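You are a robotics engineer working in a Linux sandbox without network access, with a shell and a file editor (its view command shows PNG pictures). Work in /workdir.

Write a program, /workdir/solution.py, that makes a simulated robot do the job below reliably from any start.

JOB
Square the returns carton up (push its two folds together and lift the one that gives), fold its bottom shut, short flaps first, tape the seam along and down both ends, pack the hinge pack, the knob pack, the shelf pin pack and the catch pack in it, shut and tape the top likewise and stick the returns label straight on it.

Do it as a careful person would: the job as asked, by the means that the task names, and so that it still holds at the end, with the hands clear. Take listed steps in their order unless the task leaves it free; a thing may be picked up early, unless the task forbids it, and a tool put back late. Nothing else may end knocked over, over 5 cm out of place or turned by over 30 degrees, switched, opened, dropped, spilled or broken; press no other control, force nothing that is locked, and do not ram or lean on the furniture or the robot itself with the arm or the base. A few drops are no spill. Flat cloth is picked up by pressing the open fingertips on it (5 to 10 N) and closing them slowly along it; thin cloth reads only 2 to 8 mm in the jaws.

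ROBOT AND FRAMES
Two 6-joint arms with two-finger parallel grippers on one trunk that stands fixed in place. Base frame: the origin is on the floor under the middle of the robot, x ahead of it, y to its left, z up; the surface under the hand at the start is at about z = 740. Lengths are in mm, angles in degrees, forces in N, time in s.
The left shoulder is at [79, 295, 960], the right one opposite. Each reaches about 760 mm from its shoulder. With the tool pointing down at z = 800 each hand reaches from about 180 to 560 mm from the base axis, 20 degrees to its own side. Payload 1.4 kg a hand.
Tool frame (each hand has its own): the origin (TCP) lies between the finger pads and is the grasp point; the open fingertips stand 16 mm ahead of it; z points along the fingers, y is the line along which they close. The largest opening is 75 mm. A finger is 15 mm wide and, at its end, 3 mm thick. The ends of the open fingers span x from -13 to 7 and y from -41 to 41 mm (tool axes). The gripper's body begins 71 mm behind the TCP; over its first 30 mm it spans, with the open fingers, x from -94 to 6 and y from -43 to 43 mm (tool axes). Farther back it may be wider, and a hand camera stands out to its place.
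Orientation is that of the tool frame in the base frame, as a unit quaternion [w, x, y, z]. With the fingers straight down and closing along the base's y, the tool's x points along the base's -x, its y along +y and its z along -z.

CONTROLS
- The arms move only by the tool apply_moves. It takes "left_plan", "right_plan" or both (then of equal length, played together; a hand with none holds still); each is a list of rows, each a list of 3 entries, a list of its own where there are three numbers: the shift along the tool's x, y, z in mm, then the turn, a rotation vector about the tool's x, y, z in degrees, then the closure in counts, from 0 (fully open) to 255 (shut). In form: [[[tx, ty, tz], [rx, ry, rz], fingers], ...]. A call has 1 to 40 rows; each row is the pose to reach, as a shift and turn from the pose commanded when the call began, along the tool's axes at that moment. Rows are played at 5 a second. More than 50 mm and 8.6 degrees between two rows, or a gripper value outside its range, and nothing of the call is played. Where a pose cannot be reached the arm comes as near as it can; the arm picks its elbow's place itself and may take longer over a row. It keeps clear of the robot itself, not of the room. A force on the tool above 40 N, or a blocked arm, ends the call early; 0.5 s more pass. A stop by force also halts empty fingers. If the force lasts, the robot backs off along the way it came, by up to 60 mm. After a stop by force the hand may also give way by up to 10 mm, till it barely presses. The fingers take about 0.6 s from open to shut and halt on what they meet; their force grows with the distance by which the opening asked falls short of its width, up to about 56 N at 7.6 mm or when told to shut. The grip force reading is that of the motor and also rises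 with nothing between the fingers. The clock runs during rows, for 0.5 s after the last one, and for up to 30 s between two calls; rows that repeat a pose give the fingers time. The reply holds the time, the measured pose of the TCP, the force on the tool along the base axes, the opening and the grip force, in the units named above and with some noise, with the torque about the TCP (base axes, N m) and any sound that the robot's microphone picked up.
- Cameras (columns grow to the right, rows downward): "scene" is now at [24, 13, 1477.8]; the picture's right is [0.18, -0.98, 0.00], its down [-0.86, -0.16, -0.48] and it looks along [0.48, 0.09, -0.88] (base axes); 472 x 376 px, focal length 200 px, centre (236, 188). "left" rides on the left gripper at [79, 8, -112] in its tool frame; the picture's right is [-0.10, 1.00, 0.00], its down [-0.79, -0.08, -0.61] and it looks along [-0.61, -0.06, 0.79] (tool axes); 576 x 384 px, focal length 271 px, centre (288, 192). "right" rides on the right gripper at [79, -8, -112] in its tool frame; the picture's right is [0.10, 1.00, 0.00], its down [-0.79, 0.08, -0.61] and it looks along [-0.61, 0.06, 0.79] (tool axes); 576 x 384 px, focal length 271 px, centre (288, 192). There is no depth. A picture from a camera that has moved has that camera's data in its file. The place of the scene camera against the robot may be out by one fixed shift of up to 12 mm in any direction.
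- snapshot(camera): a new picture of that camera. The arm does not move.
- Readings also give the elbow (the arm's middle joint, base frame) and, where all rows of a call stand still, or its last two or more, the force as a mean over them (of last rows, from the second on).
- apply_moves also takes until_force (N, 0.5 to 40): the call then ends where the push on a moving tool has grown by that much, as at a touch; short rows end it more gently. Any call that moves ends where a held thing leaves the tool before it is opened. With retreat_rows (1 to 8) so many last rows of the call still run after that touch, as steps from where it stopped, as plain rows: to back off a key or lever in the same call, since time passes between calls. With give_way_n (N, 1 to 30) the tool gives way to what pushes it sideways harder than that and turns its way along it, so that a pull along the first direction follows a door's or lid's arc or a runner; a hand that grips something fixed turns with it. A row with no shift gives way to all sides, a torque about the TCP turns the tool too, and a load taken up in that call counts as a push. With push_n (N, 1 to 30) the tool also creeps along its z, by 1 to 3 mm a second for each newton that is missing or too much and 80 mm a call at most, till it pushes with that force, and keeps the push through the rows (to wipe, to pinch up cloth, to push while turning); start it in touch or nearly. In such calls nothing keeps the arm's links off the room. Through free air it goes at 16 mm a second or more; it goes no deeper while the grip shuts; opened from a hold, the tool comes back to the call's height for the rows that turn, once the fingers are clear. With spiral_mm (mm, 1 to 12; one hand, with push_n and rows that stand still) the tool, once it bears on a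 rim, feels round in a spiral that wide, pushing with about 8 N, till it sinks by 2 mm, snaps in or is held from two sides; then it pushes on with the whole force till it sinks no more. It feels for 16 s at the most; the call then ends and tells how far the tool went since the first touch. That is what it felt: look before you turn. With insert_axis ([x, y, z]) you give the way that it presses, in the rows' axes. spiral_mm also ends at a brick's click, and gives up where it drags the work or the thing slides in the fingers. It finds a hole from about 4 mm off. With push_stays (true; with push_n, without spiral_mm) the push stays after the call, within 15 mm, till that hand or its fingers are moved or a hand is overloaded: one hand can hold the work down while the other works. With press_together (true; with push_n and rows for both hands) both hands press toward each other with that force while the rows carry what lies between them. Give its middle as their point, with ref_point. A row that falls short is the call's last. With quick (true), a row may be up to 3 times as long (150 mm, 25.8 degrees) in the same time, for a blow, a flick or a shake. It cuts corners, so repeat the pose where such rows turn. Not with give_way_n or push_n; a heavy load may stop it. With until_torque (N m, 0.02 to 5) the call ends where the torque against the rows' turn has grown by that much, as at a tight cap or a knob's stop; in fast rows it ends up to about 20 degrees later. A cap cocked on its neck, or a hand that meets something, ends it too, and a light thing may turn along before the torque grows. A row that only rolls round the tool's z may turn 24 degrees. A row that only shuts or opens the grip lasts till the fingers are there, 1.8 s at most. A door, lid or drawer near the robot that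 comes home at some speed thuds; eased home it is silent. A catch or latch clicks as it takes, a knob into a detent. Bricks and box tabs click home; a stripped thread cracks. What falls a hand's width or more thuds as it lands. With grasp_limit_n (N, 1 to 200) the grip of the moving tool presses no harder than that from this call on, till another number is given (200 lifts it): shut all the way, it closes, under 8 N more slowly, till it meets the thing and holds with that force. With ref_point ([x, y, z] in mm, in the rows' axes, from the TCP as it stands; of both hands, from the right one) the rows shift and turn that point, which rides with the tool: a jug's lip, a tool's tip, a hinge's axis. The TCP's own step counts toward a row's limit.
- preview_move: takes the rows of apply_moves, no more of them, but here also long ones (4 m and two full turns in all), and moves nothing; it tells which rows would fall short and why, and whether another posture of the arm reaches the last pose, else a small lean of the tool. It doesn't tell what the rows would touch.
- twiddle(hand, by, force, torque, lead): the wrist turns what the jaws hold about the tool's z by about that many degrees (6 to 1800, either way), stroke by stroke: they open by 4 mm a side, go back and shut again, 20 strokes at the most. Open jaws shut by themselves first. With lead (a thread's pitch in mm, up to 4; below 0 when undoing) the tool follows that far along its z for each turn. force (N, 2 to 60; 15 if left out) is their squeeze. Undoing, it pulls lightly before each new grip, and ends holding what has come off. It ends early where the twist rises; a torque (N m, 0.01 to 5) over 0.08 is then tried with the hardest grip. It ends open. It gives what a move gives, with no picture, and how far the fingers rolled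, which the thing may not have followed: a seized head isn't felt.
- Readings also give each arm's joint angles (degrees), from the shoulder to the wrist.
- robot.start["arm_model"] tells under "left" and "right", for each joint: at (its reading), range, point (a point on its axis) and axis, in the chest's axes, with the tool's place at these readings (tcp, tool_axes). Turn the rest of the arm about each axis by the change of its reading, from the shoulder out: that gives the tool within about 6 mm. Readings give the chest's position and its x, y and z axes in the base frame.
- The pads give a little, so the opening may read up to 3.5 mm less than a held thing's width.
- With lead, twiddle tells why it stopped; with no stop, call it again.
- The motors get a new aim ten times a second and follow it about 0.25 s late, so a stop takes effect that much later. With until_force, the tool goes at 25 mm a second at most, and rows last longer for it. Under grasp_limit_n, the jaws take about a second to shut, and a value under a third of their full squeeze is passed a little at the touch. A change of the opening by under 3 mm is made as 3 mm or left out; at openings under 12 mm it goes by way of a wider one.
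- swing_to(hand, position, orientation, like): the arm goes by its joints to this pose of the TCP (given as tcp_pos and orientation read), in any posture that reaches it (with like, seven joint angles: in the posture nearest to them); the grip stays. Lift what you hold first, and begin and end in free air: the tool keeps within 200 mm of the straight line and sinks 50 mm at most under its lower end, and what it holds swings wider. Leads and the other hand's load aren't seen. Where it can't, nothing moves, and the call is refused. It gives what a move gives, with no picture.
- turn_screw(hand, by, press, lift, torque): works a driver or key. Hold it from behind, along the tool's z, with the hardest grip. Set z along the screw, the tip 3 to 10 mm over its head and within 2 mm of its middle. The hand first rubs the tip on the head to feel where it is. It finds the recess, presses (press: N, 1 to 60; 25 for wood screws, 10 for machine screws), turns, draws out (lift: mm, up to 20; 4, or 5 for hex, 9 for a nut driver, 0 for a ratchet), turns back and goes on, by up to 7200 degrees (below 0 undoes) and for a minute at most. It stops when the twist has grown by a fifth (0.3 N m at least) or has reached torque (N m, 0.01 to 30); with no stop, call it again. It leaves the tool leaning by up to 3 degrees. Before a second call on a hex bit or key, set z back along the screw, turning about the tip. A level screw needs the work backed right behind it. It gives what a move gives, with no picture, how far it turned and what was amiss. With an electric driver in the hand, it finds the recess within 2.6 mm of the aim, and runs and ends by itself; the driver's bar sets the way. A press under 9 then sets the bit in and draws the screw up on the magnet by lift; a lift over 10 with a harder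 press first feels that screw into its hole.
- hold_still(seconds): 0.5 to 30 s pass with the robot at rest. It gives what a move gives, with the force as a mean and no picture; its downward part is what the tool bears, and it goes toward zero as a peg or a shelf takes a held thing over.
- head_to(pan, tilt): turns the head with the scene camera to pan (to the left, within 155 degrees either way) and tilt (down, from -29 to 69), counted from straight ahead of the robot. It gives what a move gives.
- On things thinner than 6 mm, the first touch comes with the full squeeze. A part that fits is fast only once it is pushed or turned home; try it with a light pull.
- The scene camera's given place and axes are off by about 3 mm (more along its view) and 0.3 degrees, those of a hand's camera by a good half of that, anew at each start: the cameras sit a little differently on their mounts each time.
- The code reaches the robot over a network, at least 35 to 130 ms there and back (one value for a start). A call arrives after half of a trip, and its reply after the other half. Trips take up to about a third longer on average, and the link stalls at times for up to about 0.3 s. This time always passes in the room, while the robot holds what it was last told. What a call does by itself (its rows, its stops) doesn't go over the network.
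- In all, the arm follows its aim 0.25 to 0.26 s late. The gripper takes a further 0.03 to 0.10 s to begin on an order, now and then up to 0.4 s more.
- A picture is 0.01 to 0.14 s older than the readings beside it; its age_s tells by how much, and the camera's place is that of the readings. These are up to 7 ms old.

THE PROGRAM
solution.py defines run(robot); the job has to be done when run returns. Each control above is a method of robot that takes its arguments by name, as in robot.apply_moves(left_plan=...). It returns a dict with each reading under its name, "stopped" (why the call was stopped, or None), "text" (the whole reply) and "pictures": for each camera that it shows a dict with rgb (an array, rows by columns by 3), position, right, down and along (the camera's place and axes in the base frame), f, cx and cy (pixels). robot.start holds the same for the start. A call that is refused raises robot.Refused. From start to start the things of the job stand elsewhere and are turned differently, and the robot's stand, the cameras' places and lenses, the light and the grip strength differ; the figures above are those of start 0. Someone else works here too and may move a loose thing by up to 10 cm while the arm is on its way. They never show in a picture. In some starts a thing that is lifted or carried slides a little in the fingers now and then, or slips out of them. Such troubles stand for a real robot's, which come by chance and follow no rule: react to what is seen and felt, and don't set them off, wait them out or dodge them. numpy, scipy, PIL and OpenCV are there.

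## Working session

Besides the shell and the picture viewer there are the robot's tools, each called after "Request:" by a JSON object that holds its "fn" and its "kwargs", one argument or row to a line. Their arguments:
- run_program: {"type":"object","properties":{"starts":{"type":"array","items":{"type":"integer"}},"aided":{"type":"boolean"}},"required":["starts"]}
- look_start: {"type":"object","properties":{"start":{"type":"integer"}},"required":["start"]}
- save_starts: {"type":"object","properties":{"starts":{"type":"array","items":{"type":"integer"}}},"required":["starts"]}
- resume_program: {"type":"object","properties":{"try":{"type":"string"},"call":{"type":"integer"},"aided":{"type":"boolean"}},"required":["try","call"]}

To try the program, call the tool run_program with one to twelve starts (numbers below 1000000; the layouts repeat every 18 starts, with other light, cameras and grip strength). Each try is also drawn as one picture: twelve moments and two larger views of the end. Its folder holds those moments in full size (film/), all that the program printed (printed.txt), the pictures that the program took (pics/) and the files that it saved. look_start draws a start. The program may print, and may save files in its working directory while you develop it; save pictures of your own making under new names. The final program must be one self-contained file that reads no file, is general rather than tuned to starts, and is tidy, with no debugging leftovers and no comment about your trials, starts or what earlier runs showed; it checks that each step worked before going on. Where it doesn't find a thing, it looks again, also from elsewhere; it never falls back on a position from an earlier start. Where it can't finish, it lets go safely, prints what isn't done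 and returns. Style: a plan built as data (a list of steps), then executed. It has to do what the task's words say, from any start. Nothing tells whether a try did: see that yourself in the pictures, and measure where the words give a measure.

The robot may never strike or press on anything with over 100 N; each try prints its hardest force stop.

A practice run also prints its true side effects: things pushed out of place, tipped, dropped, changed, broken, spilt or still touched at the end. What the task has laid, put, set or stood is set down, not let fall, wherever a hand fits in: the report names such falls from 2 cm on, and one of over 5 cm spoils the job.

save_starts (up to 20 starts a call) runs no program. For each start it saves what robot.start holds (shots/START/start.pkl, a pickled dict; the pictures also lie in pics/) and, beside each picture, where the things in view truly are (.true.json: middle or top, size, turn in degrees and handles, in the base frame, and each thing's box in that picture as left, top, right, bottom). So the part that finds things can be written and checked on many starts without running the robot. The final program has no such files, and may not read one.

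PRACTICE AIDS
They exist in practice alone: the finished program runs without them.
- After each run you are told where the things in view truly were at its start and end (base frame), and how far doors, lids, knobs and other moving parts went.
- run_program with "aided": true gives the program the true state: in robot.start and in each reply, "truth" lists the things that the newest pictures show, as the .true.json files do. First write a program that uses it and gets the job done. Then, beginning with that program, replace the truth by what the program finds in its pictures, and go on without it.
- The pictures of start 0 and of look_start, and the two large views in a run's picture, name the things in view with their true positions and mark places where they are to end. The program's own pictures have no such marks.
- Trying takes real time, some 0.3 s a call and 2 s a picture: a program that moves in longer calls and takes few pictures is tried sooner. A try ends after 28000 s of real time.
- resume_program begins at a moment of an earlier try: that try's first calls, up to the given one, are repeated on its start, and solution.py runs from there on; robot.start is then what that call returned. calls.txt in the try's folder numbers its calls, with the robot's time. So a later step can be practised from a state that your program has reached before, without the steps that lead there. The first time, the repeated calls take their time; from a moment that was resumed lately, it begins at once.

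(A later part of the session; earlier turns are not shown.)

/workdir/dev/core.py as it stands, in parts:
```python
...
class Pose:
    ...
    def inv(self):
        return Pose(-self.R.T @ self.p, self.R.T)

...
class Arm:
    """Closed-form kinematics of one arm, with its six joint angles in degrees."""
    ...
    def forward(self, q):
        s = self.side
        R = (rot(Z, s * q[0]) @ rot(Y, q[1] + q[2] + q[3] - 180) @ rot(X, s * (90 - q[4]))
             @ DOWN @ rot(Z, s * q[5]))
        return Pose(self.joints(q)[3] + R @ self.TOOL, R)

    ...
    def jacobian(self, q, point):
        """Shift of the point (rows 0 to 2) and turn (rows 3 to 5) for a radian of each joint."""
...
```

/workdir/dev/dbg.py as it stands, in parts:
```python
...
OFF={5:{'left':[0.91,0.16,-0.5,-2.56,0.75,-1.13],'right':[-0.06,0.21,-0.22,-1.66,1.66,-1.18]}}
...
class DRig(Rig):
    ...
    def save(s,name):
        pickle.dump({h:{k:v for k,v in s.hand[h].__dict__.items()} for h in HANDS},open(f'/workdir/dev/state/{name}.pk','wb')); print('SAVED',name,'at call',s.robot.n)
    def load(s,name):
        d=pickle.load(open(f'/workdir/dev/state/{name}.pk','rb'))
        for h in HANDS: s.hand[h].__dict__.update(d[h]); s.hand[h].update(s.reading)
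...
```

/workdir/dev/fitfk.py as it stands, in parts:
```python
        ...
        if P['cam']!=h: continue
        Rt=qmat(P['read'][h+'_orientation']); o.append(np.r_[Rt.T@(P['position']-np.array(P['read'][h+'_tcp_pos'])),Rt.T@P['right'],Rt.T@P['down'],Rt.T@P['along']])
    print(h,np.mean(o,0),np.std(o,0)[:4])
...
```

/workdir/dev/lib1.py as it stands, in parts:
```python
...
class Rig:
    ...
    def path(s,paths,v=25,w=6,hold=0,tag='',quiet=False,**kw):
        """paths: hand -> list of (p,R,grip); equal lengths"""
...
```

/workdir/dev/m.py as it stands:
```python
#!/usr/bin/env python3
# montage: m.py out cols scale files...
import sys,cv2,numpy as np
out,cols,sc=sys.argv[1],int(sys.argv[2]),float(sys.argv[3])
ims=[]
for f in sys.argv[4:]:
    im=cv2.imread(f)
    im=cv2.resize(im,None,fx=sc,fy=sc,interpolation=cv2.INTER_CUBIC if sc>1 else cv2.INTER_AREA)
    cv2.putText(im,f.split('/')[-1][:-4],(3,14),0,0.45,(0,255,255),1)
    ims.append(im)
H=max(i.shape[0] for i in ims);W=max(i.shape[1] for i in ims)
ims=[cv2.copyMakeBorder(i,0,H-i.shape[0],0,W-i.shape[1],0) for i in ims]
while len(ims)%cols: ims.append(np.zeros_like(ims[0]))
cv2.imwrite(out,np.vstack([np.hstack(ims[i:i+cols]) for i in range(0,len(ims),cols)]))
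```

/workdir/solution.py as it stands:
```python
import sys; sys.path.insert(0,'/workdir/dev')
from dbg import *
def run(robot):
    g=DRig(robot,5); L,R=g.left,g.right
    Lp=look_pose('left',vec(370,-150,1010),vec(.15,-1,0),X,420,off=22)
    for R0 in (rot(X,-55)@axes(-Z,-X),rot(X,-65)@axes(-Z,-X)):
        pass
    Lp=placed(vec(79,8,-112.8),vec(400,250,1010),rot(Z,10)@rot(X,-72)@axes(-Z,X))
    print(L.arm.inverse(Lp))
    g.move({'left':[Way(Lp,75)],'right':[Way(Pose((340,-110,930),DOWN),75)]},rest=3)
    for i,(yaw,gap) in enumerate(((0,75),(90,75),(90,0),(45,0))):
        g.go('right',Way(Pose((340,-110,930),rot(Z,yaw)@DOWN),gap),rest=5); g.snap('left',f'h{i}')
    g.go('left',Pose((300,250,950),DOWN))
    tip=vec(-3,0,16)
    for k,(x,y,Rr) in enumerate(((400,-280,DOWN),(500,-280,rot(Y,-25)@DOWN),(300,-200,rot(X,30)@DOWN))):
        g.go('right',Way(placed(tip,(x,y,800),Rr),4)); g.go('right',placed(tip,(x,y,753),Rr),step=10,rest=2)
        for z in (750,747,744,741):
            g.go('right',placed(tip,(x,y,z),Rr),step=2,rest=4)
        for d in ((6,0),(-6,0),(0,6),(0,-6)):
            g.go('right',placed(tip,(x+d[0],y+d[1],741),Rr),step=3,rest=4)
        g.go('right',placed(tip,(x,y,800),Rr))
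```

```bash
cd /workdir; python3 dev/m.py v/h.png 2 1.4 runs/009_start5/h[0-3].png; cat runs/009_start5/printed.txt | cut -c1-230 | head -60
```

```text
(array([  6.7,   2.6, 106.8,  29.1,  24.4, -45.9]), np.float64(22.35768319654383))
[1] 4s l p=[ 413.7  119.7 1048.9] err=[-1.3  0.8 -1.4][0.3 1.  0.7] F=[-2.5 -0.4 -0.8] gap=75.0/0 q=[  6   2 108  32  24 -44] dq=[-0.   0.3 -0.3 -0.  -0.6 -1. ]
[1] 4s r p=[ 339.4 -112.   930.4] err=[-0.6 -2.   0.4][-0.4  0.2  0.5] F=[-3.2 -1.9 -1.3] gap=75.0/0 q=[30 23 88 71 89 31] dq=[ 0.1 -0.1  0.2 -0.5 -0.3  0.6]
[2] 6s r p=[ 339.4 -112.   930.4] err=[-0.6 -2.   0.4][-0.4  0.2  0.5] F=[-2.8 -1.2  0. ] gap=75.0/0 q=[30 23 88 71 89 31] dq=[ 0.1 -0.1  0.2 -0.5 -0.3  0.6]
[4] 11s r p=[ 340.6 -111.9  929.3] err=[ 0.6 -1.9 -0.7][-0.6  0.3 -0.9] F=[3.3 2.1 1.2] gap=75.0/0 q=[ 40  22  90  70  89 -48] dq=[ 0.2 -0.6  0.5 -0.6 -0.3 -0.6]
[6] 13s r p=[ 340.5 -112.1  929.6] err=[ 0.5 -2.1 -0.4][-0.5  0.2 -0.7] F=[-0.5 -0.9 -1. ] gap=0.0/42 q=[ 40  21  91  70  89 -48] dq=[ 0.2 -0.4  0.3 -0.5 -0.3 -0.4]
[8] 16s r p=[ 342.3 -110.1  930.3] err=[ 2.3 -0.1  0.3][ 0.1 -0.5  0.3] F=[-2.2 -2.3 -0.4] gap=0.0/42 q=[35 25 86 71 89 -9] dq=[ 0.1  0.1  0.   0.4 -0.3  0.4]
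[10] 20s l p=[301.8 248.3 951.5] err=[ 1.8 -1.7  1.5][-0.9 -0.6 -1.2] F=[-1.9  0.5  0. ] gap=75.0/0 q=[  9   4 108  71  88  10] dq=[-0.   0.2  0.2  0.3  0.8  1.2]
[11] 22s r p=[ 394.  -281.8  818.5] err=[-3.  -1.8  2.5][-0.5  0.7  0.7] F=[-2.4 -0.1  1.9] gap=3.9/0 q=[  3  32 101  49  89   4] dq=[-0.   0.2  0.2 -1.1 -0.5  0.7]
[12] 24s r p=[ 396.2 -281.4  771.1] err=[-0.8 -1.4  2.1][-0.5  0.2  0.3] F=[0.2 0.2 1. ] gap=3.9/0 q=[  3  38 104  40  89   4] dq=[-0.   0.2  0.1 -0.6 -0.5  0.3]
[13] 26s r p=[ 396.1 -281.4  767. ] err=[-0.9 -1.4  1. ][-0.5  0.3  0.3] F=[-2.8  0.2  0.7] gap=3.9/0 q=[  3  39 104  39  89   4] dq=[-0.   0.   0.1 -0.5 -0.5  0.3]
[14] 28s r p=[ 396.  -281.4  764.6] err=[-1.  -1.4  1.6][-0.5  0.4  0.3] F=[-1.5 -0.4  2.2] gap=3.9/0 q=[  3  39 104  39  89   4] dq=[-0.   0.1  0.3 -0.7 -0.5  0.3]
[15] 30s r p=[ 395.8 -281.4  763.6] err=[-1.2 -1.4  3.6][-0.5  0.4  0.3] F=[-2.6 -0.9  9.3] gap=3.9/0 q=[  3  39 104  39  89   4] dq=[-0.   0.4  0.3 -1.1 -0.5  0.3]
[16] 32s r p=[ 395.  -281.5  763.1] err=[-2.  -1.5  6.1][-0.5  0.6  0.3] F=[-0.3 -1.5 15. ] gap=3.9/0 q=[  3  39 104  39  89   4] dq=[-0.   0.7  0.4 -1.7 -0.5  0.3]
[17] 34s r p=[ 396.3 -282.   763.2] err=[-6.7 -2.   6.2][-0.5  1.7  0.2] F=[-3.  -0.2 11.7] gap=3.9/0 q=[  3  40 102  41  89   4] dq=[ 0.   0.6  0.3 -2.6 -0.5  0.2]
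[18] 36s r p=[ 395.1 -281.5  763.6] err=[ 4.1 -1.5  6.6][-0.4 -0.7  0.3] F=[ 3.6 -1.3 14.9] gap=3.9/0 q=[  3  38 106  37  89   4] dq=[ 0.   0.8  0.6 -0.8 -0.5  0.3]
[19] 38s r p=[ 395.5 -279.5  763.2] err=[-1.5 -5.5  6.2][-1.4  0.5  0.5] F=[-0.2 -3.2 14. ] gap=3.9/0 q=[  4  39 104  39  90   4] dq=[ 0.2  0.7  0.5 -1.7 -1.4  0.7]
[20] 40s r p=[ 395.6 -283.9  763.1] err=[-1.4  2.1  6.1][ 0.5  0.6 -0.5] F=[ 4.3  0.9 15.3] gap=4.2/0 q=[  2  39 104  39  88   4] dq=[-0.   0.6  0.5 -1.6  0.5 -0.5]
[21] 41s r p=[ 402.9 -280.5  811.9] err=[ 5.9 -0.5 -4.1][ 0.4 -1.   0. ] F=[ 0.7 -0.2 -1.3] gap=3.9/0 q=[  3  33 101  47  88   4] dq=[ 0.3 -0.7  0.3  1.4  0.3  0.3]
[22] 43s r p=[ 481.5 -279.9  809.8] err=[-9.   0.1 -3.4][ 0.4  2.1 -0.1] F=[ 2.4 -0.5 -1.1] gap=3.9/0 q=[  3  31 106  22  89   4] dq=[ 0.1 -0.1 -0.2 -1.8  0.4 -0.1]
[23] 45s r p=[ 488.7 -279.1  767.7] err=[-1.8  0.9  1.5][0.4 0.3 0. ] F=[-0.5 -0.1  2.2] gap=3.9/0 q=[  3  37 108  12  89   4] dq=[ 0.   0.3 -0.1 -0.6  0.3 -0.1]
[24] 47s r p=[ 489.4 -279.7  765. ] err=[-1.1  0.3  1.8][ 0.2  0.3 -0.1] F=[-3.4 -0.8  3.6] gap=3.9/0 q=[  3  37 108  12  89   4] dq=[ 0.   0.3  0.1 -0.7  0.1 -0.1]
[25] 48s r p=[ 489.2 -279.7  764. ] err=[-1.3  0.3  3.8][ 0.2  0.3 -0.1] F=[-3.4 -0.8 11.1] gap=3.9/0 q=[  3  37 108  11  89   4] dq=[ 0.   0.6  0.1 -1.   0.1 -0.1]
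[26] 50s r p=[ 488.5 -279.7  762.6] err=[-2.   0.3  5.4][ 0.2  0.5 -0.1] F=[-9.4 -0.8 18.7] gap=3.9/0 q=[  3  38 108  11  89   4] dq=[ 0.   0.9  0.2 -1.6  0.1 -0.1]
[27] 52s r p=[ 488.7 -279.7  762.2] err=[-1.8  0.3  7.9][ 0.2  0.7 -0.1] F=[-11.   -0.3  26.1] gap=3.9/0 q=[  3  38 108  12  89   4] dq=[ 0.   1.1  0.6 -2.4  0.1 -0.1]
[28] 54s r p=[ 489.  -279.7  761.7] err=[-7.5  0.3  7.5][ 0.1  1.8 -0.1] F=[-10.2  -1.5  27.1] gap=3.9/0 q=[  3  38 106  14  89   4] dq=[-0.   1.4  0.3 -3.4  0.1 -0.2]
[29] 56s r p=[ 488.4 -279.7  762.5] err=[3.9 0.3 8.3][ 0.2 -0.5 -0.1] F=[-5.  -0.5 21.6] gap=3.9/0 q=[  3  37 110  10  89   4] dq=[ 0.1  0.9  0.8 -1.2  0.2 -0.1]
[30] 58s r p=[ 489.2 -277.9  762.9] err=[-1.3 -3.9  8.6][-0.9  0.2  0.1] F=[-8.6 -2.2 22.8] gap=3.9/0 q=[  4  38 108  11  91   4] dq=[ 0.2  1.4  0.2 -1.8 -0.7  0.7]
[31] 61s r p=[ 488.9 -282.6  762. ] err=[-1.6  3.4  7.7][ 1.1  0.7 -0.3] F=[-10.3   0.8  23.5] gap=3.9/0 q=[  2  38 108  12  88   4] dq=[-0.   1.1  0.6 -2.3  0.9 -0.8]
[32] 62s r p=[ 496.7 -283.5  812.6] err=[ 6.2 -3.5 -0.6][ 0.6 -1.4 -0.3] F=[-0.8  0.5 -1.3] gap=3.9/0 q=[  2  31 106  18  89   4] dq=[ 0.7 -0.3 -0.1  1.8  0.6  0.2]
[33] 64s r p=[ 298.7 -212.2  811.6] err=[ 1.7 -4.2 -2.3][-1.3  0.1 -0.6] F=[ 2.5 -1.3 -1.9] gap=3.9/0 q=[  2  18 131  32  60   4] dq=[ 0.3 -0.3  0.2  0.1 -1.3 -0.3]
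[34] 66s r p=[ 294.7 -209.3  767.3] err=[-2.3 -1.3  0.4][-0.5  0.6 -0.3] F=[ 0.  -0.1  2.6] gap=3.9/0 q=[  2  27 134  21  59   4] dq=[ 0.1  0.2 -0.1 -0.5 -0.4 -0.2]
[35] 68s r p=[ 294.1 -207.8  766. ] err=[-2.9  0.2  2.2][ 0.1  0.8 -0.3] F=[-0.2 -2.7  9.4] gap=3.9/0 q=[  2  27 134  21  58   4] dq=[ 0.1  0.3 -0.1 -0.9  0.2 -0.2]
[36] 69s r p=[ 294.  -206.5  765.5] err=[-3.   1.5  4.6][ 0.8  1.1 -0.4] F=[-2.  -4.  12.5] gap=3.9/0 q=[  2  28 133  21  58   4] dq=[ 0.2  0.5  0.2 -1.6  0.9 -0.2]
[37] 71s r p=[ 293.8 -204.9  765.1] err=[-3.2  3.1  7.2][ 1.8  1.5 -0.6] F=[ 0.2 -5.4 16.4] gap=3.6/0 q=[  2  28 133  21  56   4] dq=[ 0.4  0.5  0.4 -2.3  1.9 -0.2]
[38] 73s r p=[ 293.2 -202.3  764.3] err=[-3.8  5.7  9.5][ 2.8  2.1 -0.7] F=[-0.5 -7.6 19.9] gap=3.6/0 q=[  2  29 133  21  56   4] dq=[ 0.4  0.4  0.7 -2.9  2.9 -0.4]
[39] 75s r p=[ 293.8 -202.   764.7] err=[-9.2  6.   9.9][ 2.9  3.1 -0.8] F=[-1.3 -6.2 18.9] gap=3.6/0 q=[  2  30 132  22  55   4] dq=[ 0.3  0.5  0.2 -3.5  3.  -0.5]
[40] 77s r p=[ 292.6 -202.4  764.3] err=[1.6 5.6 9.4][ 3.3  0.7 -0.9] F=[ 3.5 -6.4 18.5] gap=3.6/0 q=[  1  28 134  19  55   4] dq=[ 0.7  0.5  0.7 -1.7  3.4 -0.3]
[41] 79s r p=[ 292.2 -196.1  764.5] err=[-4.8  5.9  9.6][ 3.2  1.8 -0.6] F=[-1.7 -7.5 16.2] gap=3.6/0 q=[  3  29 134  19  55   5] dq=[ 0.5  0.7  0.2 -2.3  3.3 -0.2]
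[42] 82s r p=[ 294.7 -203.   764.6] err=[-2.3 11.   9.8][ 4.1  1.5 -1.4] F=[-1.8  3.1  7.3] gap=3.6/0 q=[  1  29 133  20  54   3] dq=[ 0.   0.4  0.1 -1.2  4.1 -1.5]
[43] 83s r p=[ 302.4 -209.3  811.1] err=[ 5.4 -1.3 -2.8][ 0.7 -1.  -0.3] F=[ 0.7 -0.2 -0.7] gap=3.9/0 q=[  1  19 131  30  58   3] dq=[ 0.7 -0.8  0.1  1.5  0.7  0.4]
```

View /workdir/v/h.png

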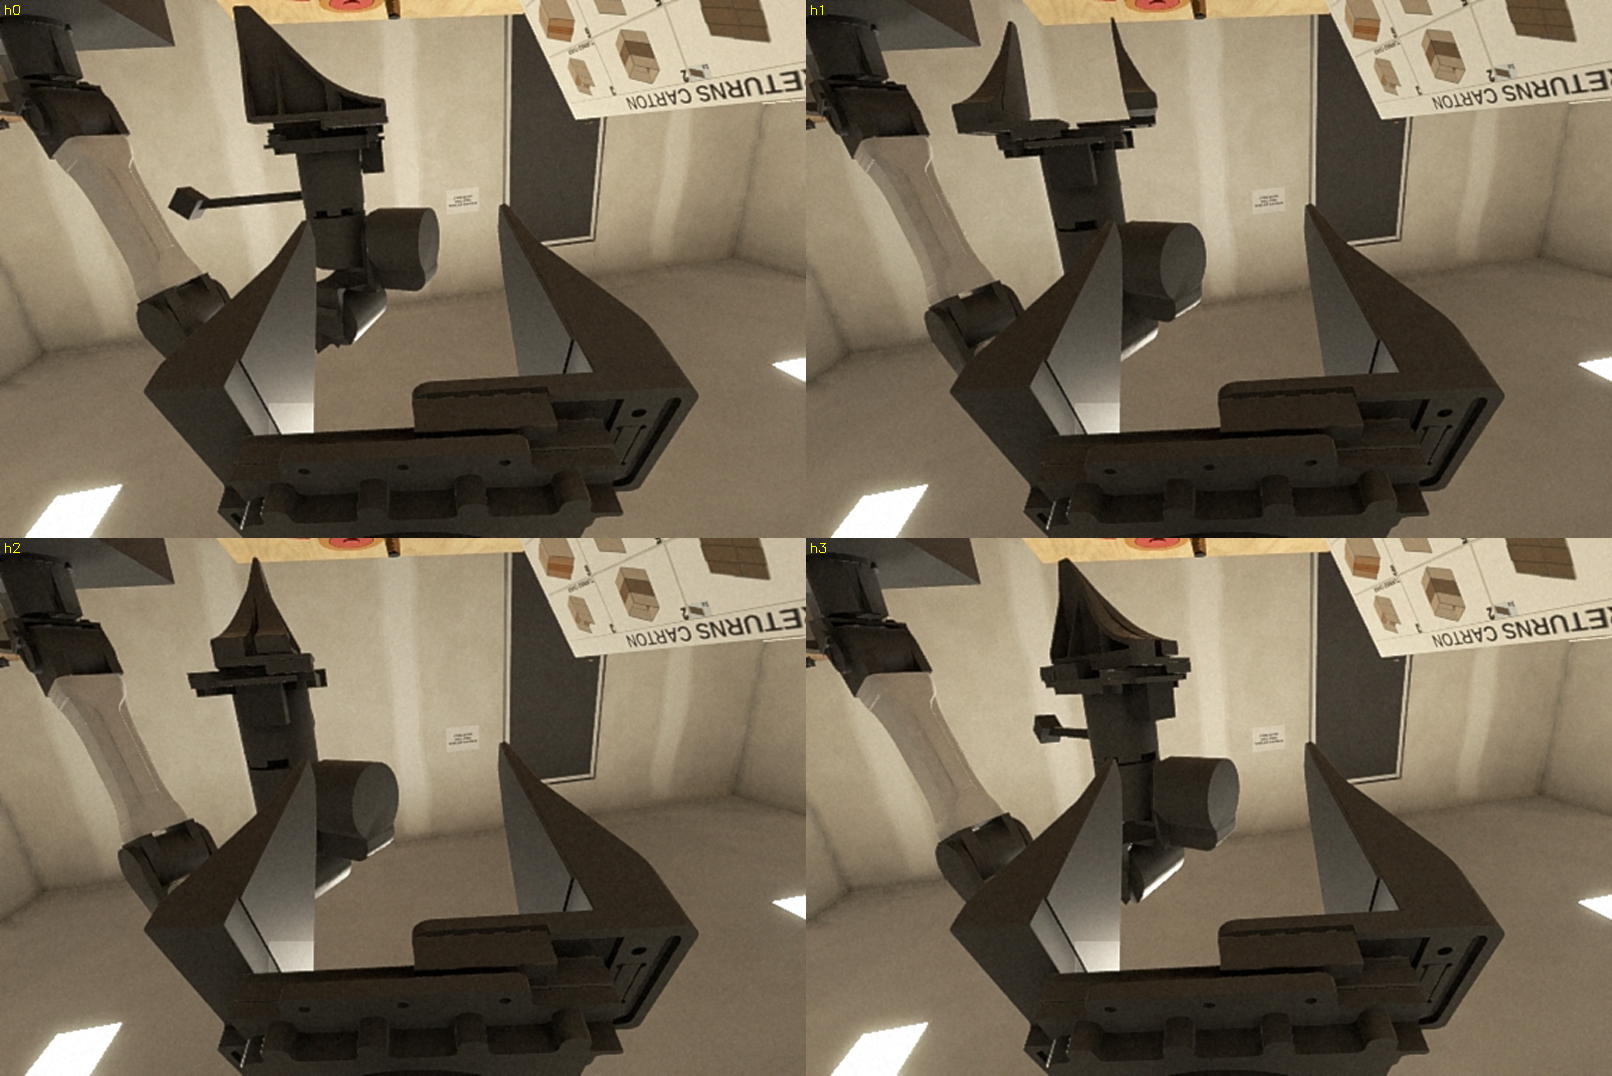

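```bash
cd /workdir; cat > dev/outl.py <<'E'
import sys; sys.path.insert(0,'/workdir/dev')
from dbg import *
def campose(h,q,off):
    T=Arm(h).forward(q+off); return T
def ortho(P,origin,e1,e2,r1,r2,s=3):
    h=P['cam']; A=Arm(h); T0=A.forward(P['q'][h]); T1=A.forward(P['q'][h]+np.array(OFF[5][h]))
    C=T1@T0.inv()@Pose(P['position'],np.column_stack([P['right'],P['down'],P['along']]))
    a,b=np.meshgrid(np.arange(r1[0],r1[1],1/s),np.arange(r2[0],r2[1],1/s))
    W=origin+a[...,None]*e1+b[...,None]*e2
    c=C.inv()@W.reshape(-1,3); uv=(c[:,:2]/c[:,2:]*P['f']+[P['cx']-.5,P['cy']-.5]).reshape(a.shape+(2,)).astype(np.float32)
    im=cv2.remap(P['rgb'][:,:,::-1],uv[...,0],uv[...,1],cv2.INTER_CUBIC)
    im=(255*(im/255.)**.6).astype(np.uint8)
    for x in range(r1[0],r1[1],20):
        cv2.line(im,((x-r1[0])*s,0),((x-r1[0])*s,9999),(255,255,0) if x else (0,0,255),1); cv2.putText(im,str(x),((x-r1[0])*s+1,12),0,.35,(0,0,255))
    for y in range(r2[0],r2[1],20):
        cv2.line(im,(0,(y-r2[0])*s),(9999,(y-r2[0])*s),(255,255,0) if y else (0,0,255),1); cv2.putText(im,str(y),(1,(y-r2[0])*s+11),0,.35,(0,0,255))
    return im
ims=[]
for i,(k,d) in enumerate(((0,(0,1)),(1,(1,0)),(2,(1,0)))):
    P=pickle.load(open(f'runs/009_start5/h{k}.pkl','rb'))
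    T=Arm('right').forward(P['q']['right']+np.array(OFF[5]['right']))
    if k==0: ims.append(ortho(P,T.p,T.R[:,0],T.R[:,2],(-140,100),(-220,40),2))
    else: ims.append(ortho(P,T.p-44*T.R[:,0]*(1),T.R[:,1],T.R[:,2],(-120,120),(-220,40),2))
cv2.imwrite('v/o.png',np.hstack(ims))
D=np.loadtxt('runs/009_start5/stiff.txt'); D=D[D[:,0]>0]
A=Arm('right'); tau=[]
for r in D:
    q=r[1:7]; T=A.forward(q); J=A.jacobian(q,T.p); tau.append(-(J[:3].T@r[13:16]/1000+J[3:].T@r[16:19]))
tau=np.array(tau); dq=np.radians(D[:,7:13])
for j in range(6):
    k=np.sum(tau[:,j]*dq[:,j])/np.sum(dq[:,j]**2); k2=np.sum(tau[:,j]**2)/np.sum(tau[:,j]*dq[:,j]); print(j+1,round(k,1),round(k2,1),'resid Nm',np.std(tau[:,j]-k*dq[:,j]).round(2),'range',np.abs(tau[:,j]).max().round(2))
for j in (1,2,3): print(np.round(np.c_[np.degrees(dq[:,j]),tau[:,j]][8:32].T,2))
E
python3 dev/outl.py
```

```text
1 95.6 229.2 resid Nm 0.5 range 1.79
2 330.5 390.8 resid Nm 1.37 range 8.83
3 188.9 318.9 resid Nm 0.96 range 3.89
4 20.2 34.3 resid Nm 0.47 range 1.29
5 15.0 17.6 resid Nm 0.14 range 1.17
6 8.4 14.2 resid Nm 0.06 range 0.25
[[ 0.1  0.4  0.7  0.6  0.8  0.7  0.7 -0.7 -0.1  0.3  0.3  0.6  0.9  1.1  1.4  0.9  1.4  1.1 -0.3 -0.2  0.2  0.3  0.5  0.5]
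 [ 0.3  2.4  4.6  3.1  5.2  4.2  5.6 -0.3 -0.2  0.7  0.8  3.7  5.7  8.3  8.8  7.6  7.5  7.4 -0.6 -0.   0.5  1.9  2.3  3.6]]
[[ 0.3  0.3  0.4  0.3  0.6  0.5  0.5  0.3 -0.2 -0.1  0.1  0.1  0.2  0.6  0.3  0.8  0.2  0.6 -0.1  0.2 -0.1 -0.1  0.2  0.4]
 [-0.3  0.3  2.   0.6  3.5  1.8  3.9  0.1  0.5  0.3 -0.5  1.2  0.7  1.8  2.3  3.1  2.   1.5 -0.6  0.8  0.2  0.8  0.3  1.5]]
[[-0.8 -1.1 -1.7 -2.6 -0.8 -1.7 -1.6  1.4 -1.8 -0.6 -0.7 -1.  -1.6 -2.4 -3.4 -1.2 -1.8 -2.3  1.8  0.1 -0.5 -0.9 -1.6 -2.3]
 [-0.5 -1.1 -0.9 -1.3  0.1 -0.8  0.2  0.2  0.4 -0.1 -0.6 -0.3 -1.2 -1.3 -1.2 -0.  -0.8 -1.2 -0.2  0.7 -0.2 -0.5 -1.  -0.7]]
```

View /workdir/v/o.png

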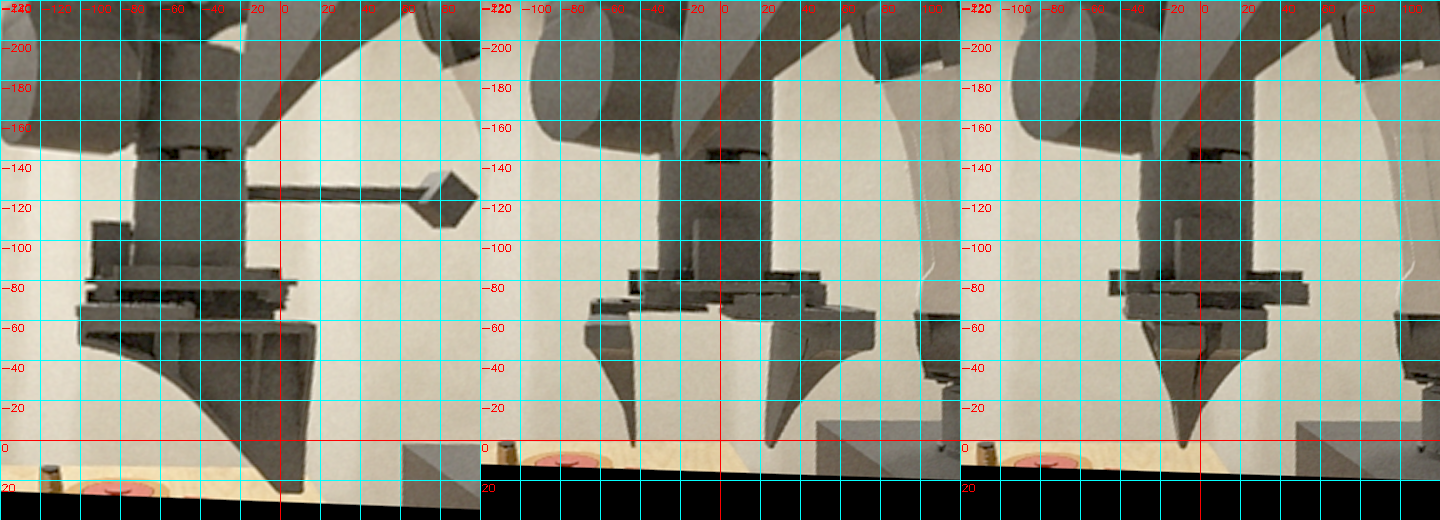

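```bash
cd /workdir; for r in 007 008; do echo == $r; cat runs/${r}_start5/solution.py; done; cut -c1-200 runs/008_start5/printed.txt | tail -32; python3 - <<'E'
import json,glob
f=sorted(glob.glob('shots/5/pics/*scene*.true.json'))[0]
for t in (json.load(open(f)) if isinstance(json.load(open(f)),list) else json.load(open(f)).values()): print(str(t)[:330])
E
```

```text
== 007
import sys; sys.path.insert(0,'/workdir/dev')
from dbg import *
ROLLER=vec(141,-50.5,0)
def run(robot):
    g=DRig(robot,5); L,R=g.left,g.right
    G=Pose(vec(-68,-18.5,-2),rot(Y,-35)@DOWN); gun=Pose((398,-488,769),rot(Z,-16))
    P=gun@G
    g.move({'left':[Way(Pose((300,250,950),DOWN),0)],'right':[Way(P+Z*150,60)]})
    g.go('right',P@Pose((0,0,-50)),rest=3); g.snap('right','p0')
    g.go('right',P,step=10,rest=3); g.snap('right','p1')
    g.go('right',Way(gap=0),rest=5); g.snap('right','p2')
    g.go('right',P+Z*120,step=10,rest=8); g.snap('right','p3'); g.state()
    at=G.inv()@ROLLER
    def pose(x,z,lam,y=-170): return placed(ROLLER,vec(x,y,z),rot(Y,-lam)@np.column_stack([-Z,X,-Y]))@G
    g.go('right',Way(pose(460,830,40),at=at),rest=8,turn=5); g.snap('right','p4'); g.snap('scene','s4'); g.state()
    Rl=rot(X,-35)@axes(-Z,X)
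    tip=vec(-3,0,16)
    g.go('left',placed(tip,(400,-20,850),Rl)); g.go('left',placed(tip,(400,-20,760),Rl),rest=3); g.snap('left','q0')
    g.go('left',Way(placed(tip,(400,-20,746),Rl),push=-Z*8,at=tip),step=8,rest=3)
    g.save('t1')
    for i,z in enumerate((790,775,765,760,755)):
        g.go('right',Way(pose(460,z,40),at=at),step=8,rest=3); g.snap('left',f'q1{i}'); g.state()
    for i,x in enumerate((440,410,370,330)):
        g.go('right',Way(pose(x,755,40),at=at),step=8,rest=3); g.snap('left',f'q2{i}'); g.state()
    g.snap('scene','s5')
    for i,z in enumerate((780,810)):
        g.go('right',Way(pose(330,z,40),at=at),step=8,rest=3); g.snap('left',f'q3{i}'); g.state()
    print(g.robot.fresh.keys())
== 008
import sys; sys.path.insert(0,'/workdir/dev')
from dbg import *
ROLLER=vec(141,-50.5,0)
def run(robot):
    g=DRig(robot,5); L,R=g.left,g.right
    G=Pose(vec(-68,-18.5,-2),rot(Y,-25)@DOWN); gun=Pose((398,-488,769),rot(Z,-16))
    P=gun@G
    g.move({'left':[Way(Pose((300,250,950),DOWN),0)],'right':[Way(P+Z*150,60)]})
    g.go('right',P+Z*50,rest=3)
    g.go('right',P,step=10,rest=3); g.snap('right','p1')
    g.go('right',Way(gap=0),rest=5); g.snap('right','p2')
    g.go('right',P+Z*120,step=10,rest=8); g.snap('right','p3'); g.state()
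    at=G.inv()@ROLLER
    def pose(x,z,lam,y=-170): return placed(ROLLER,vec(x,y,z),rot(Y,-lam)@np.column_stack([-Z,X,-Y]))@G
    g.go('right',Way(pose(490,830,30),at=at),rest=8,turn=5); g.snap('right','p4'); g.snap('scene','s4'); g.state()
    Rl=rot(X,-35)@DOWN
    tip=vec(-3,0,16)
    g.go('left',Way(placed(tip,(330,-20,850),Rl),4)); g.go('left',placed(tip,(330,-20,760),Rl),rest=3); g.snap('left','q0')
    for f in (0,2,4,6,8):
        g.go('left',Way(placed(tip,(330,-20,748),Rl),push=-Z*f,at=tip),step=4,rest=3)
    g.save('t1')
    for i,z in enumerate((790,775,765,760)):
        g.go('right',Way(pose(490,z,30),at=at),step=5,rest=3); g.snap('left',f'q1{i}')
    for i,x in enumerate((470,440,400,370)):
        g.go('right',Way(pose(x,760,30),at=at),step=8,rest=3); g.snap('left',f'q2{i}')
    g.snap('scene','s5'); g.state()
    for i,z in enumerate((780,810)):
        g.go('right',Way(pose(370,z,30),at=at),step=8,rest=3); g.snap('left',f'q3{i}'); g.state()
    print(g.robot.fresh.keys())
[1] 3s l p=[298.8 250.  950.7] err=[-1.2  0.   0.7][0.2 0.2 0.7] F=[ 2.3 -0.7  0.1] gap=0.0/40 q=[  9   4 108  72  89  12] dq=[-0.   0.1  0.  -0.3 -0.2 -0.7]
[1] 3s r p=[ 325.4 -485.5  916.5] err=[-2.2  1.5 -0.5][ 0.2  1.2 -1.2] F=[-2.2  1.8 -0.4] gap=60.0/0 q=[-36   1 118  39  81 -17] dq=[-0.4 -0.3  0.4 -1.  -1.1 -1.3]
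[2] 5s r p=[ 326.6 -486.4  818. ] err=[-0.9  0.6  1. ][ 0.1  0.3 -0.4] F=[-0.3  0.4  1.2] gap=60.0/0 q=[-37  12 132  14  80 -18] dq=[-0.1  0.2  0.2 -0.6 -0.3 -0.4]
[3] 8s r p=[ 325.8 -487.7  767.9] err=[-1.8 -0.6  0.9][ 0.2  0.4 -0.5] F=[0.  1.2 1.4] gap=60.0/0 q=[-37  21 135   2  80 -18] dq=[ 0.2  0.2  0.2 -0.8 -0.2 -0.3]
[5] 10s r p=[ 325.6 -488.6  768. ] err=[-1.9 -1.6  1. ][ 0.   0.4 -0.7] F=[-0.7  0.9  0.8] gap=21.9/56 q=[-37  21 135   2  80 -18] dq=[ 0.3  0.2  0.2 -0.7 -0.3 -0.3]
[7] 15s r p=[ 318.6 -483.6  881. ] err=[-8.9  3.4 -6. ][ 1.   2.4 -0.8] F=[-0.3  0.5 -5.8] gap=21.9/55 q=[-37   4 124  33  80 -18] dq=[ 0.1 -0.6 -0.3 -1.6 -0.8 -0.4]
   ##  bw=178 rw=2 carton:[393, -97, 742] y-90 t0 red tape gun:[390, -481, 876] y-16 t3
[9] 22s r p=[ 411.4 -170.3 1012.7] err=[ -1.8  -2.3 -14.3][-3.6  3.5 -1.1] F=[ 3.6 -2.2 -4.4] gap=21.9/55 q=[ -6  14 112  42  25  77] dq=[ 0.1 -0.3 -0.1 -2.7 -4.1 -0. ]
   ##  bw=178 lw=2 carton:[393, -97, 742] y-90 t0 red tape gun:[452, -171, 952] y-8 t86
[12] 24s l p=[321.9  -4.9 862.2] err=[-5.1  5.9 -0.9][ 1.5  0.2 -0.7] F=[-3.2  0.4  0.9] gap=3.9/0 q=[ 34  25 110  28  62  40] dq=[-0.1  0.6 -0.4 -1.8 -0.9  1.1]
[13] 26s l p=[326.8  -7.4 772.2] err=[-0.2  3.4 -0.9][ 0.6 -0.   0.2] F=[ 0.2 -0.2  1.5] gap=3.9/0 q=[ 34  38 115   9  62  41] dq=[ 0.2  0.2 -0.3 -0.4 -0.5  0.3]
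[15] 28s l p=[324.5  -9.  762.1] err=[-2.5  1.8  1. ][ 0.2  0.6 -0.2] F=[-1.6  2.8  4.4] gap=3.9/0 q=[ 34  40 115   7  61  41] dq=[ 0.1  0.2 -0.1 -0.9  0.3  0.3]
[16] 30s l p=[324.4  -8.7 760.8] err=[-2.6  2.2 -0.3][-0.3  0.8 -0.2] F=[-0.9  3.9  9.7] gap=3.9/0 q=[ 34  40 115   7  60  41] dq=[0.3 0.5 0.  0.3 1.9 0. ]
[17] 32s l p=[324.2  -8.5 759.5] err=[-2.8  2.3 -1.6][-0.6  0.9 -0.1] F=[ 0.2  7.5 17.6] gap=3.6/0 q=[ 33  40 115   6  60  41] dq=[ 0.4  0.8  0.   1.5  3.2 -0.3]
[18] 33s l p=[323.6  -8.2 758.5] err=[-3.4  2.6 -2.6][-1.   1.3 -0.1] F=[ 1.9  7.2 21.6] gap=3.3/0 q=[ 33  41 115   6  59  41] dq=[ 0.6  1.1  0.2  2.4  4.9 -0.7]
[19] 35s l p=[322.7  -8.5 757.7] err=[-4.3  2.3 -3.4][-1.1  1.8 -0.1] F=[ 1.7  9.7 27.6] gap=3.3/0 q=[ 33  41 115   6  59  41] dq=[ 0.6  1.3  0.7  2.7  6.2 -1. ]
SAVED t1 at call 19
[20] 38s r p=[ 413.  -169.2  975.7] err=[ -0.2  -1.2 -11.3][-3.5  3.  -1.2] F=[-0.6 -0.7 -2.7] gap=21.9/55 q=[ -6  18 116  33  25  77] dq=[-0.1 -0.   0.2 -2.2 -4.  -0.6]
[22] 40s r p=[ 413.3 -168.1  970.4] err=[ 0.1 -0.1 -1.6][-0.6  1.1 -0.3] F=[-0.2 -0.5  2.1] gap=21.9/55 q=[ -6  19 118  29  22  77] dq=[-0.  -0.1  0.3 -1.1 -0.8 -0.2]
[24] 42s r p=[ 414.3 -168.2  966.2] err=[ 1.1 -0.2  4.2][ 0.6 -0.9  0.4] F=[-0.8  0.   4.2] gap=21.9/55 q=[ -6  21 118  26  20  76] dq=[ 0.1  0.   0.5 -0.2  0.8  0.5]
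[26] 43s r p=[ 414.2 -167.9  963.8] err=[1.  0.1 6.8][ 1.2 -2.3  0.9] F=[-1.4 -0.6  5.2] gap=21.9/55 q=[ -6  21 119  24  19  75] dq=[ 0.1 -0.   0.7  0.2  1.7  1.4]
[28] 45s r p=[ 395.  -168.1  962. ] err=[ 1.8 -0.1  5. ][ 1.2 -3.8  1.3] F=[ 3.9 -0.5  2.4] gap=21.9/55 q=[ -7  18 124  22  19  74] dq=[ 0.1 -0.4  0.5  1.4  1.9  2.2]
[30] 48s r p=[ 365.6 -167.8  962.4] err=[2.4 0.2 5.4][ 0.9 -3.8  1.1] F=[ 2.  -0.9  0.8] gap=21.9/55 q=[ -7  13 131  22  19  72] dq=[-0.  -0.1  0.5  1.5  1.6  1.9]
[32] 50s r p=[ 327.3 -167.4  962. ] err=[4.1 0.6 5. ][ 0.7 -3.9  0.9] F=[2.5 0.5 0.9] gap=21.9/55 q=[ -8   6 139  23  19  70] dq=[-0.2 -0.1  0.5  2.2  1.4  1.2]
[34] 52s r p=[ 297.2 -168.5  960.8] err=[ 4.  -0.5  3.8][ 0.4 -4.4  0.7] F=[ 1.7 -0.5  1.8] gap=21.9/55 q=[-10   0 145  25  19  66] dq=[0.1 0.  0.2 2.7 1.3 1.4]
   ##  bw=178 lw=2 carton:[393, -101, 742] y-90 t0 red tape gun:[346, -161, 910] y3 t91
[37] 54s r p=[ 292.8 -168.7  971.7] err=[-0.4 -0.7 -5.3][-1.2  0.7 -0.3] F=[ 0.8  1.  -4.6] gap=21.9/56 q=[-10  -3 143  34  21  68] dq=[ 0.1 -0.2 -0.2 -0.  -1.3 -0.1]
   ##  bw=178 lw=2 carton:[393, -101, 742] y-90 t0 red tape gun:[335, -165, 913] y-1 t89
[39] 57s r p=[ 292.8 -169.2  996.4] err=[ -0.4  -1.2 -10.6][-2.   2.4 -0.7] F=[-0.2  0.5 -6.2] gap=21.9/55 q=[-10  -7 139  42  22  69] dq=[ 0.1 -0.6 -0.5 -0.3 -2.4 -0.8]
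   ##  bw=178 lw=2 carton:[393, -101, 742] y-90 t0 red tape gun:[333, -166, 936] y-3 t88
dict_keys(['returns carton', 'hinge pack', 'returns carton inside', 'knob pack', 'shelf pin pack', 'catch pack', 'returns label', 'returns carton left bottom flap', 'returns carton front bottom flap',
0.0
[{'name': 'returns carton', 'centre': [393.0, -97.0, 742.0], 'size': [220.0, 106.0, 4.0], 'yaw': -90.0, 'tilt': 0, 'foot_top_z': [740.0, 743.0]}, {'name': 'hinge pack', 'centre': [292.0, 218.0, 760.0], 'size': [85.0, 52.0, 40.0], 'yaw': 31.0, 'tilt': 0, 'foot_top_z': [740.0, 780.0], 'box': [180, 202, 200, 228]}, {'name': 'return
```

```bash
cd /workdir; cat runs/005_start5/solution.py; grep -n '##' runs/005_start5/printed.txt | cut -c1-220 | tail -30; python3 - <<'E'
import json,glob
f=sorted(glob.glob('shots/5/pics/*scene*.true.json'))[0]
d=json.load(open(f))
for k,v in d.items():
    if isinstance(v,list):
        for t in v: print({a:b for a,b in t.items() if a!='box'})
E
```

```text
import sys; sys.path.insert(0,'/workdir/dev')
from lib1 import *
def run(robot):
    g=Rig(robot)
    c=g.truth['returns carton']; C=V(*c['centre']); C[2]=740; a=math.radians(c['yaw']); u=V(math.cos(a),math.sin(a),0); v=np.cross(Z,u)
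    A=C-u*110; Cc=C+u*270
    Rl=rot(v,30)@frame(-Z,-u)
    if (Rl[:,2]@u)<0: Rl=rot(v,-30)@frame(-Z,-u)
    Rr=frame(-Z,v)
    def tip(p,R): return p-R[:,2]*16
    g.both((tip(A-u*18+Z*150,Rl),Rl,255),(tip(Cc+u*25+Z*150,Rr),Rr,0))
    g.snap('scene','a0')
    g.both((tip(A-u*18+Z*25,Rl),Rl,255),(tip(Cc+u*25+Z*25,Rr),Rr,0),hold=2)
    g.snap('right','r0');g.snap('left','l0')
    for h in('left','right'):
        g.by(h,-Z*45,v=3,until_force=6,tag='touch')
        g.by(h,Z*2,hold=2)
    g.snap('right','r1');g.snap('left','l1')
    g.by('left',u*15,v=3)
    for i in range(5):
        g.by('right',-u*6,v=3,hold=2); g.snap('scene'); g.carton()
    g.snap('right','r2');g.snap('left','l2')
    p0=g.cmd['right'][0].copy()
    for th in (4,8,15,25,35,50,65,80,90):
        t=math.radians(th)
        g.go('right',p0+160*((math.cos(t)-1)*u+math.sin(t)*Z)-u*3-Z*min(th,25)*.5,v=6,hold=2); g.snap('scene',f'b{th}'); g.carton()
    g.snap('right','r3');g.snap('left','l3')
    g.by('right',u*60,v=6); g.snap('scene','c0'); g.carton()
    robot.hold_still(seconds=5); g.snap('scene','c1'); g.carton()
{'name': 'returns carton', 'centre': [393.0, -97.0, 742.0], 'size': [220.0, 106.0, 4.0], 'yaw': -90.0, 'tilt': 0, 'foot_top_z': [740.0, 743.0]}
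{'name': 'hinge pack', 'centre': [292.0, 218.0, 760.0], 'size': [85.0, 52.0, 40.0], 'yaw': 31.0, 'tilt': 0, 'foot_top_z': [740.0, 780.0]}
{'name': 'returns carton inside', 'top': [346.0, -97.0, 823.0], 'size': [208.0, 148.0], 'yaw': -90.0}
{'name': 'knob pack', 'centre': [344.0, 339.0, 759.0], 'size': [70.0, 50.0, 38.0], 'yaw': 170.0, 'tilt': 0, 'foot_top_z': [740.0, 778.0]}
{'name': 'shelf pin pack', 'centre': [500.0, 291.0, 755.0], 'size': [80.0, 45.0, 30.0], 'yaw': 85.0, 'tilt': 0, 'foot_top_z': [740.0, 770.0]}
{'name': 'catch pack', 'centre': [422.0, 123.0, 757.0], 'size': [65.0, 50.0, 35.0], 'yaw': 173.0, 'tilt': 0, 'foot_top_z': [740.0, 775.0]}
{'name': 'returns label', 'centre': [558.0, 144.0, 815.0], 'size': [76.0, 114.0, 0.0], 'yaw': -94.0, 'tilt': 0, 'foot_top_z': [814.0, 816.0]}
{'name': 'returns carton left bottom flap', 'centre': [304.0, -67.0, 748.0], 'handles': [[271.0, -93.0, 749.0]], 'moves': 'turns', 'axis': [0.0, -1.0, 0.03], 'pivot': [344.0, -67.0, 748.0], 'now': 0.0, 'shut_open': [90.0, 0.0]}
{'name': 'returns carton front bottom flap', 'centre': [300.0, -97.0, 742.0], 'handles': [[267.0, -61.0, 742.0]], 'moves': 'turns', 'axis': [0.0, 1.0, 0.0], 'pivot': [340.0, -97.0, 742.0], 'now': 0.0, 'shut_open': [90.0, 0.0]}
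{'name': 'returns carton left wall', 'centre': [394.0, -67.0, 748.0], 'moves': 'turns', 'axis': [-1.0, 0.0, 0.0], 'pivot': [393.0, -147.0, 749.0], 'now': 2.0, 'shut_open': [90.0, 0.0]}
{'name': 'returns carton back bottom flap', 'centre': [299.0, -257.0, 751.0], 'handles': [[267.0, -293.0, 751.0]], 'moves': 'turns', 'axis': [0.0, -1.0, 0.0], 'pivot': [340.0, -257.0, 751.0], 'now': 0.0, 'shut_open': [90.0, 0.0]}
{'name': 'returns carton back wall', 'centre': [393.0, -257.0, 751.0], 'moves': 'turns', 'axis': [-1.0, 0.0, 0.0], 'pivot': [393.0, -367.0, 749.0], 'now': 178.0, 'shut_open': [90.0, 0.0]}
{'name': 'returns carton left top flap', 'centre': [483.0, -67.0, 748.0], 'handles': [[516.0, -67.0, 748.0]], 'moves': 'turns', 'axis': [0.0, 1.0, -0.03], 'pivot': [443.0, -67.0, 748.0], 'now': 0.0, 'shut_open': [90.0, 0.0]}
{'name': 'returns carton front top flap', 'centre': [487.0, -97.0, 742.0], 'handles': [[520.0, -97.0, 742.0]], 'moves': 'turns', 'axis': [0.0, -1.0, 0.0], 'pivot': [447.0, -97.0, 742.0], 'now': 0.0, 'shut_open': [90.0, 0.0]}
{'name': 'returns carton back top flap', 'centre': [487.0, -257.0, 751.0], 'handles': [[519.0, -257.0, 751.0]], 'moves': 'turns', 'axis': [0.0, 1.0, 0.0], 'pivot': [446.0, -257.0, 751.0], 'now': 0.0, 'shut_open': [90.0, 0.0]}
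{'name': 'label feeder', 'centre': [583.0, 142.0, 777.0], 'size': [120.0, 118.0, 75.0], 'yaw': -94.0, 'tilt': 0, 'foot_top_z': [740.0, 815.0]}
```

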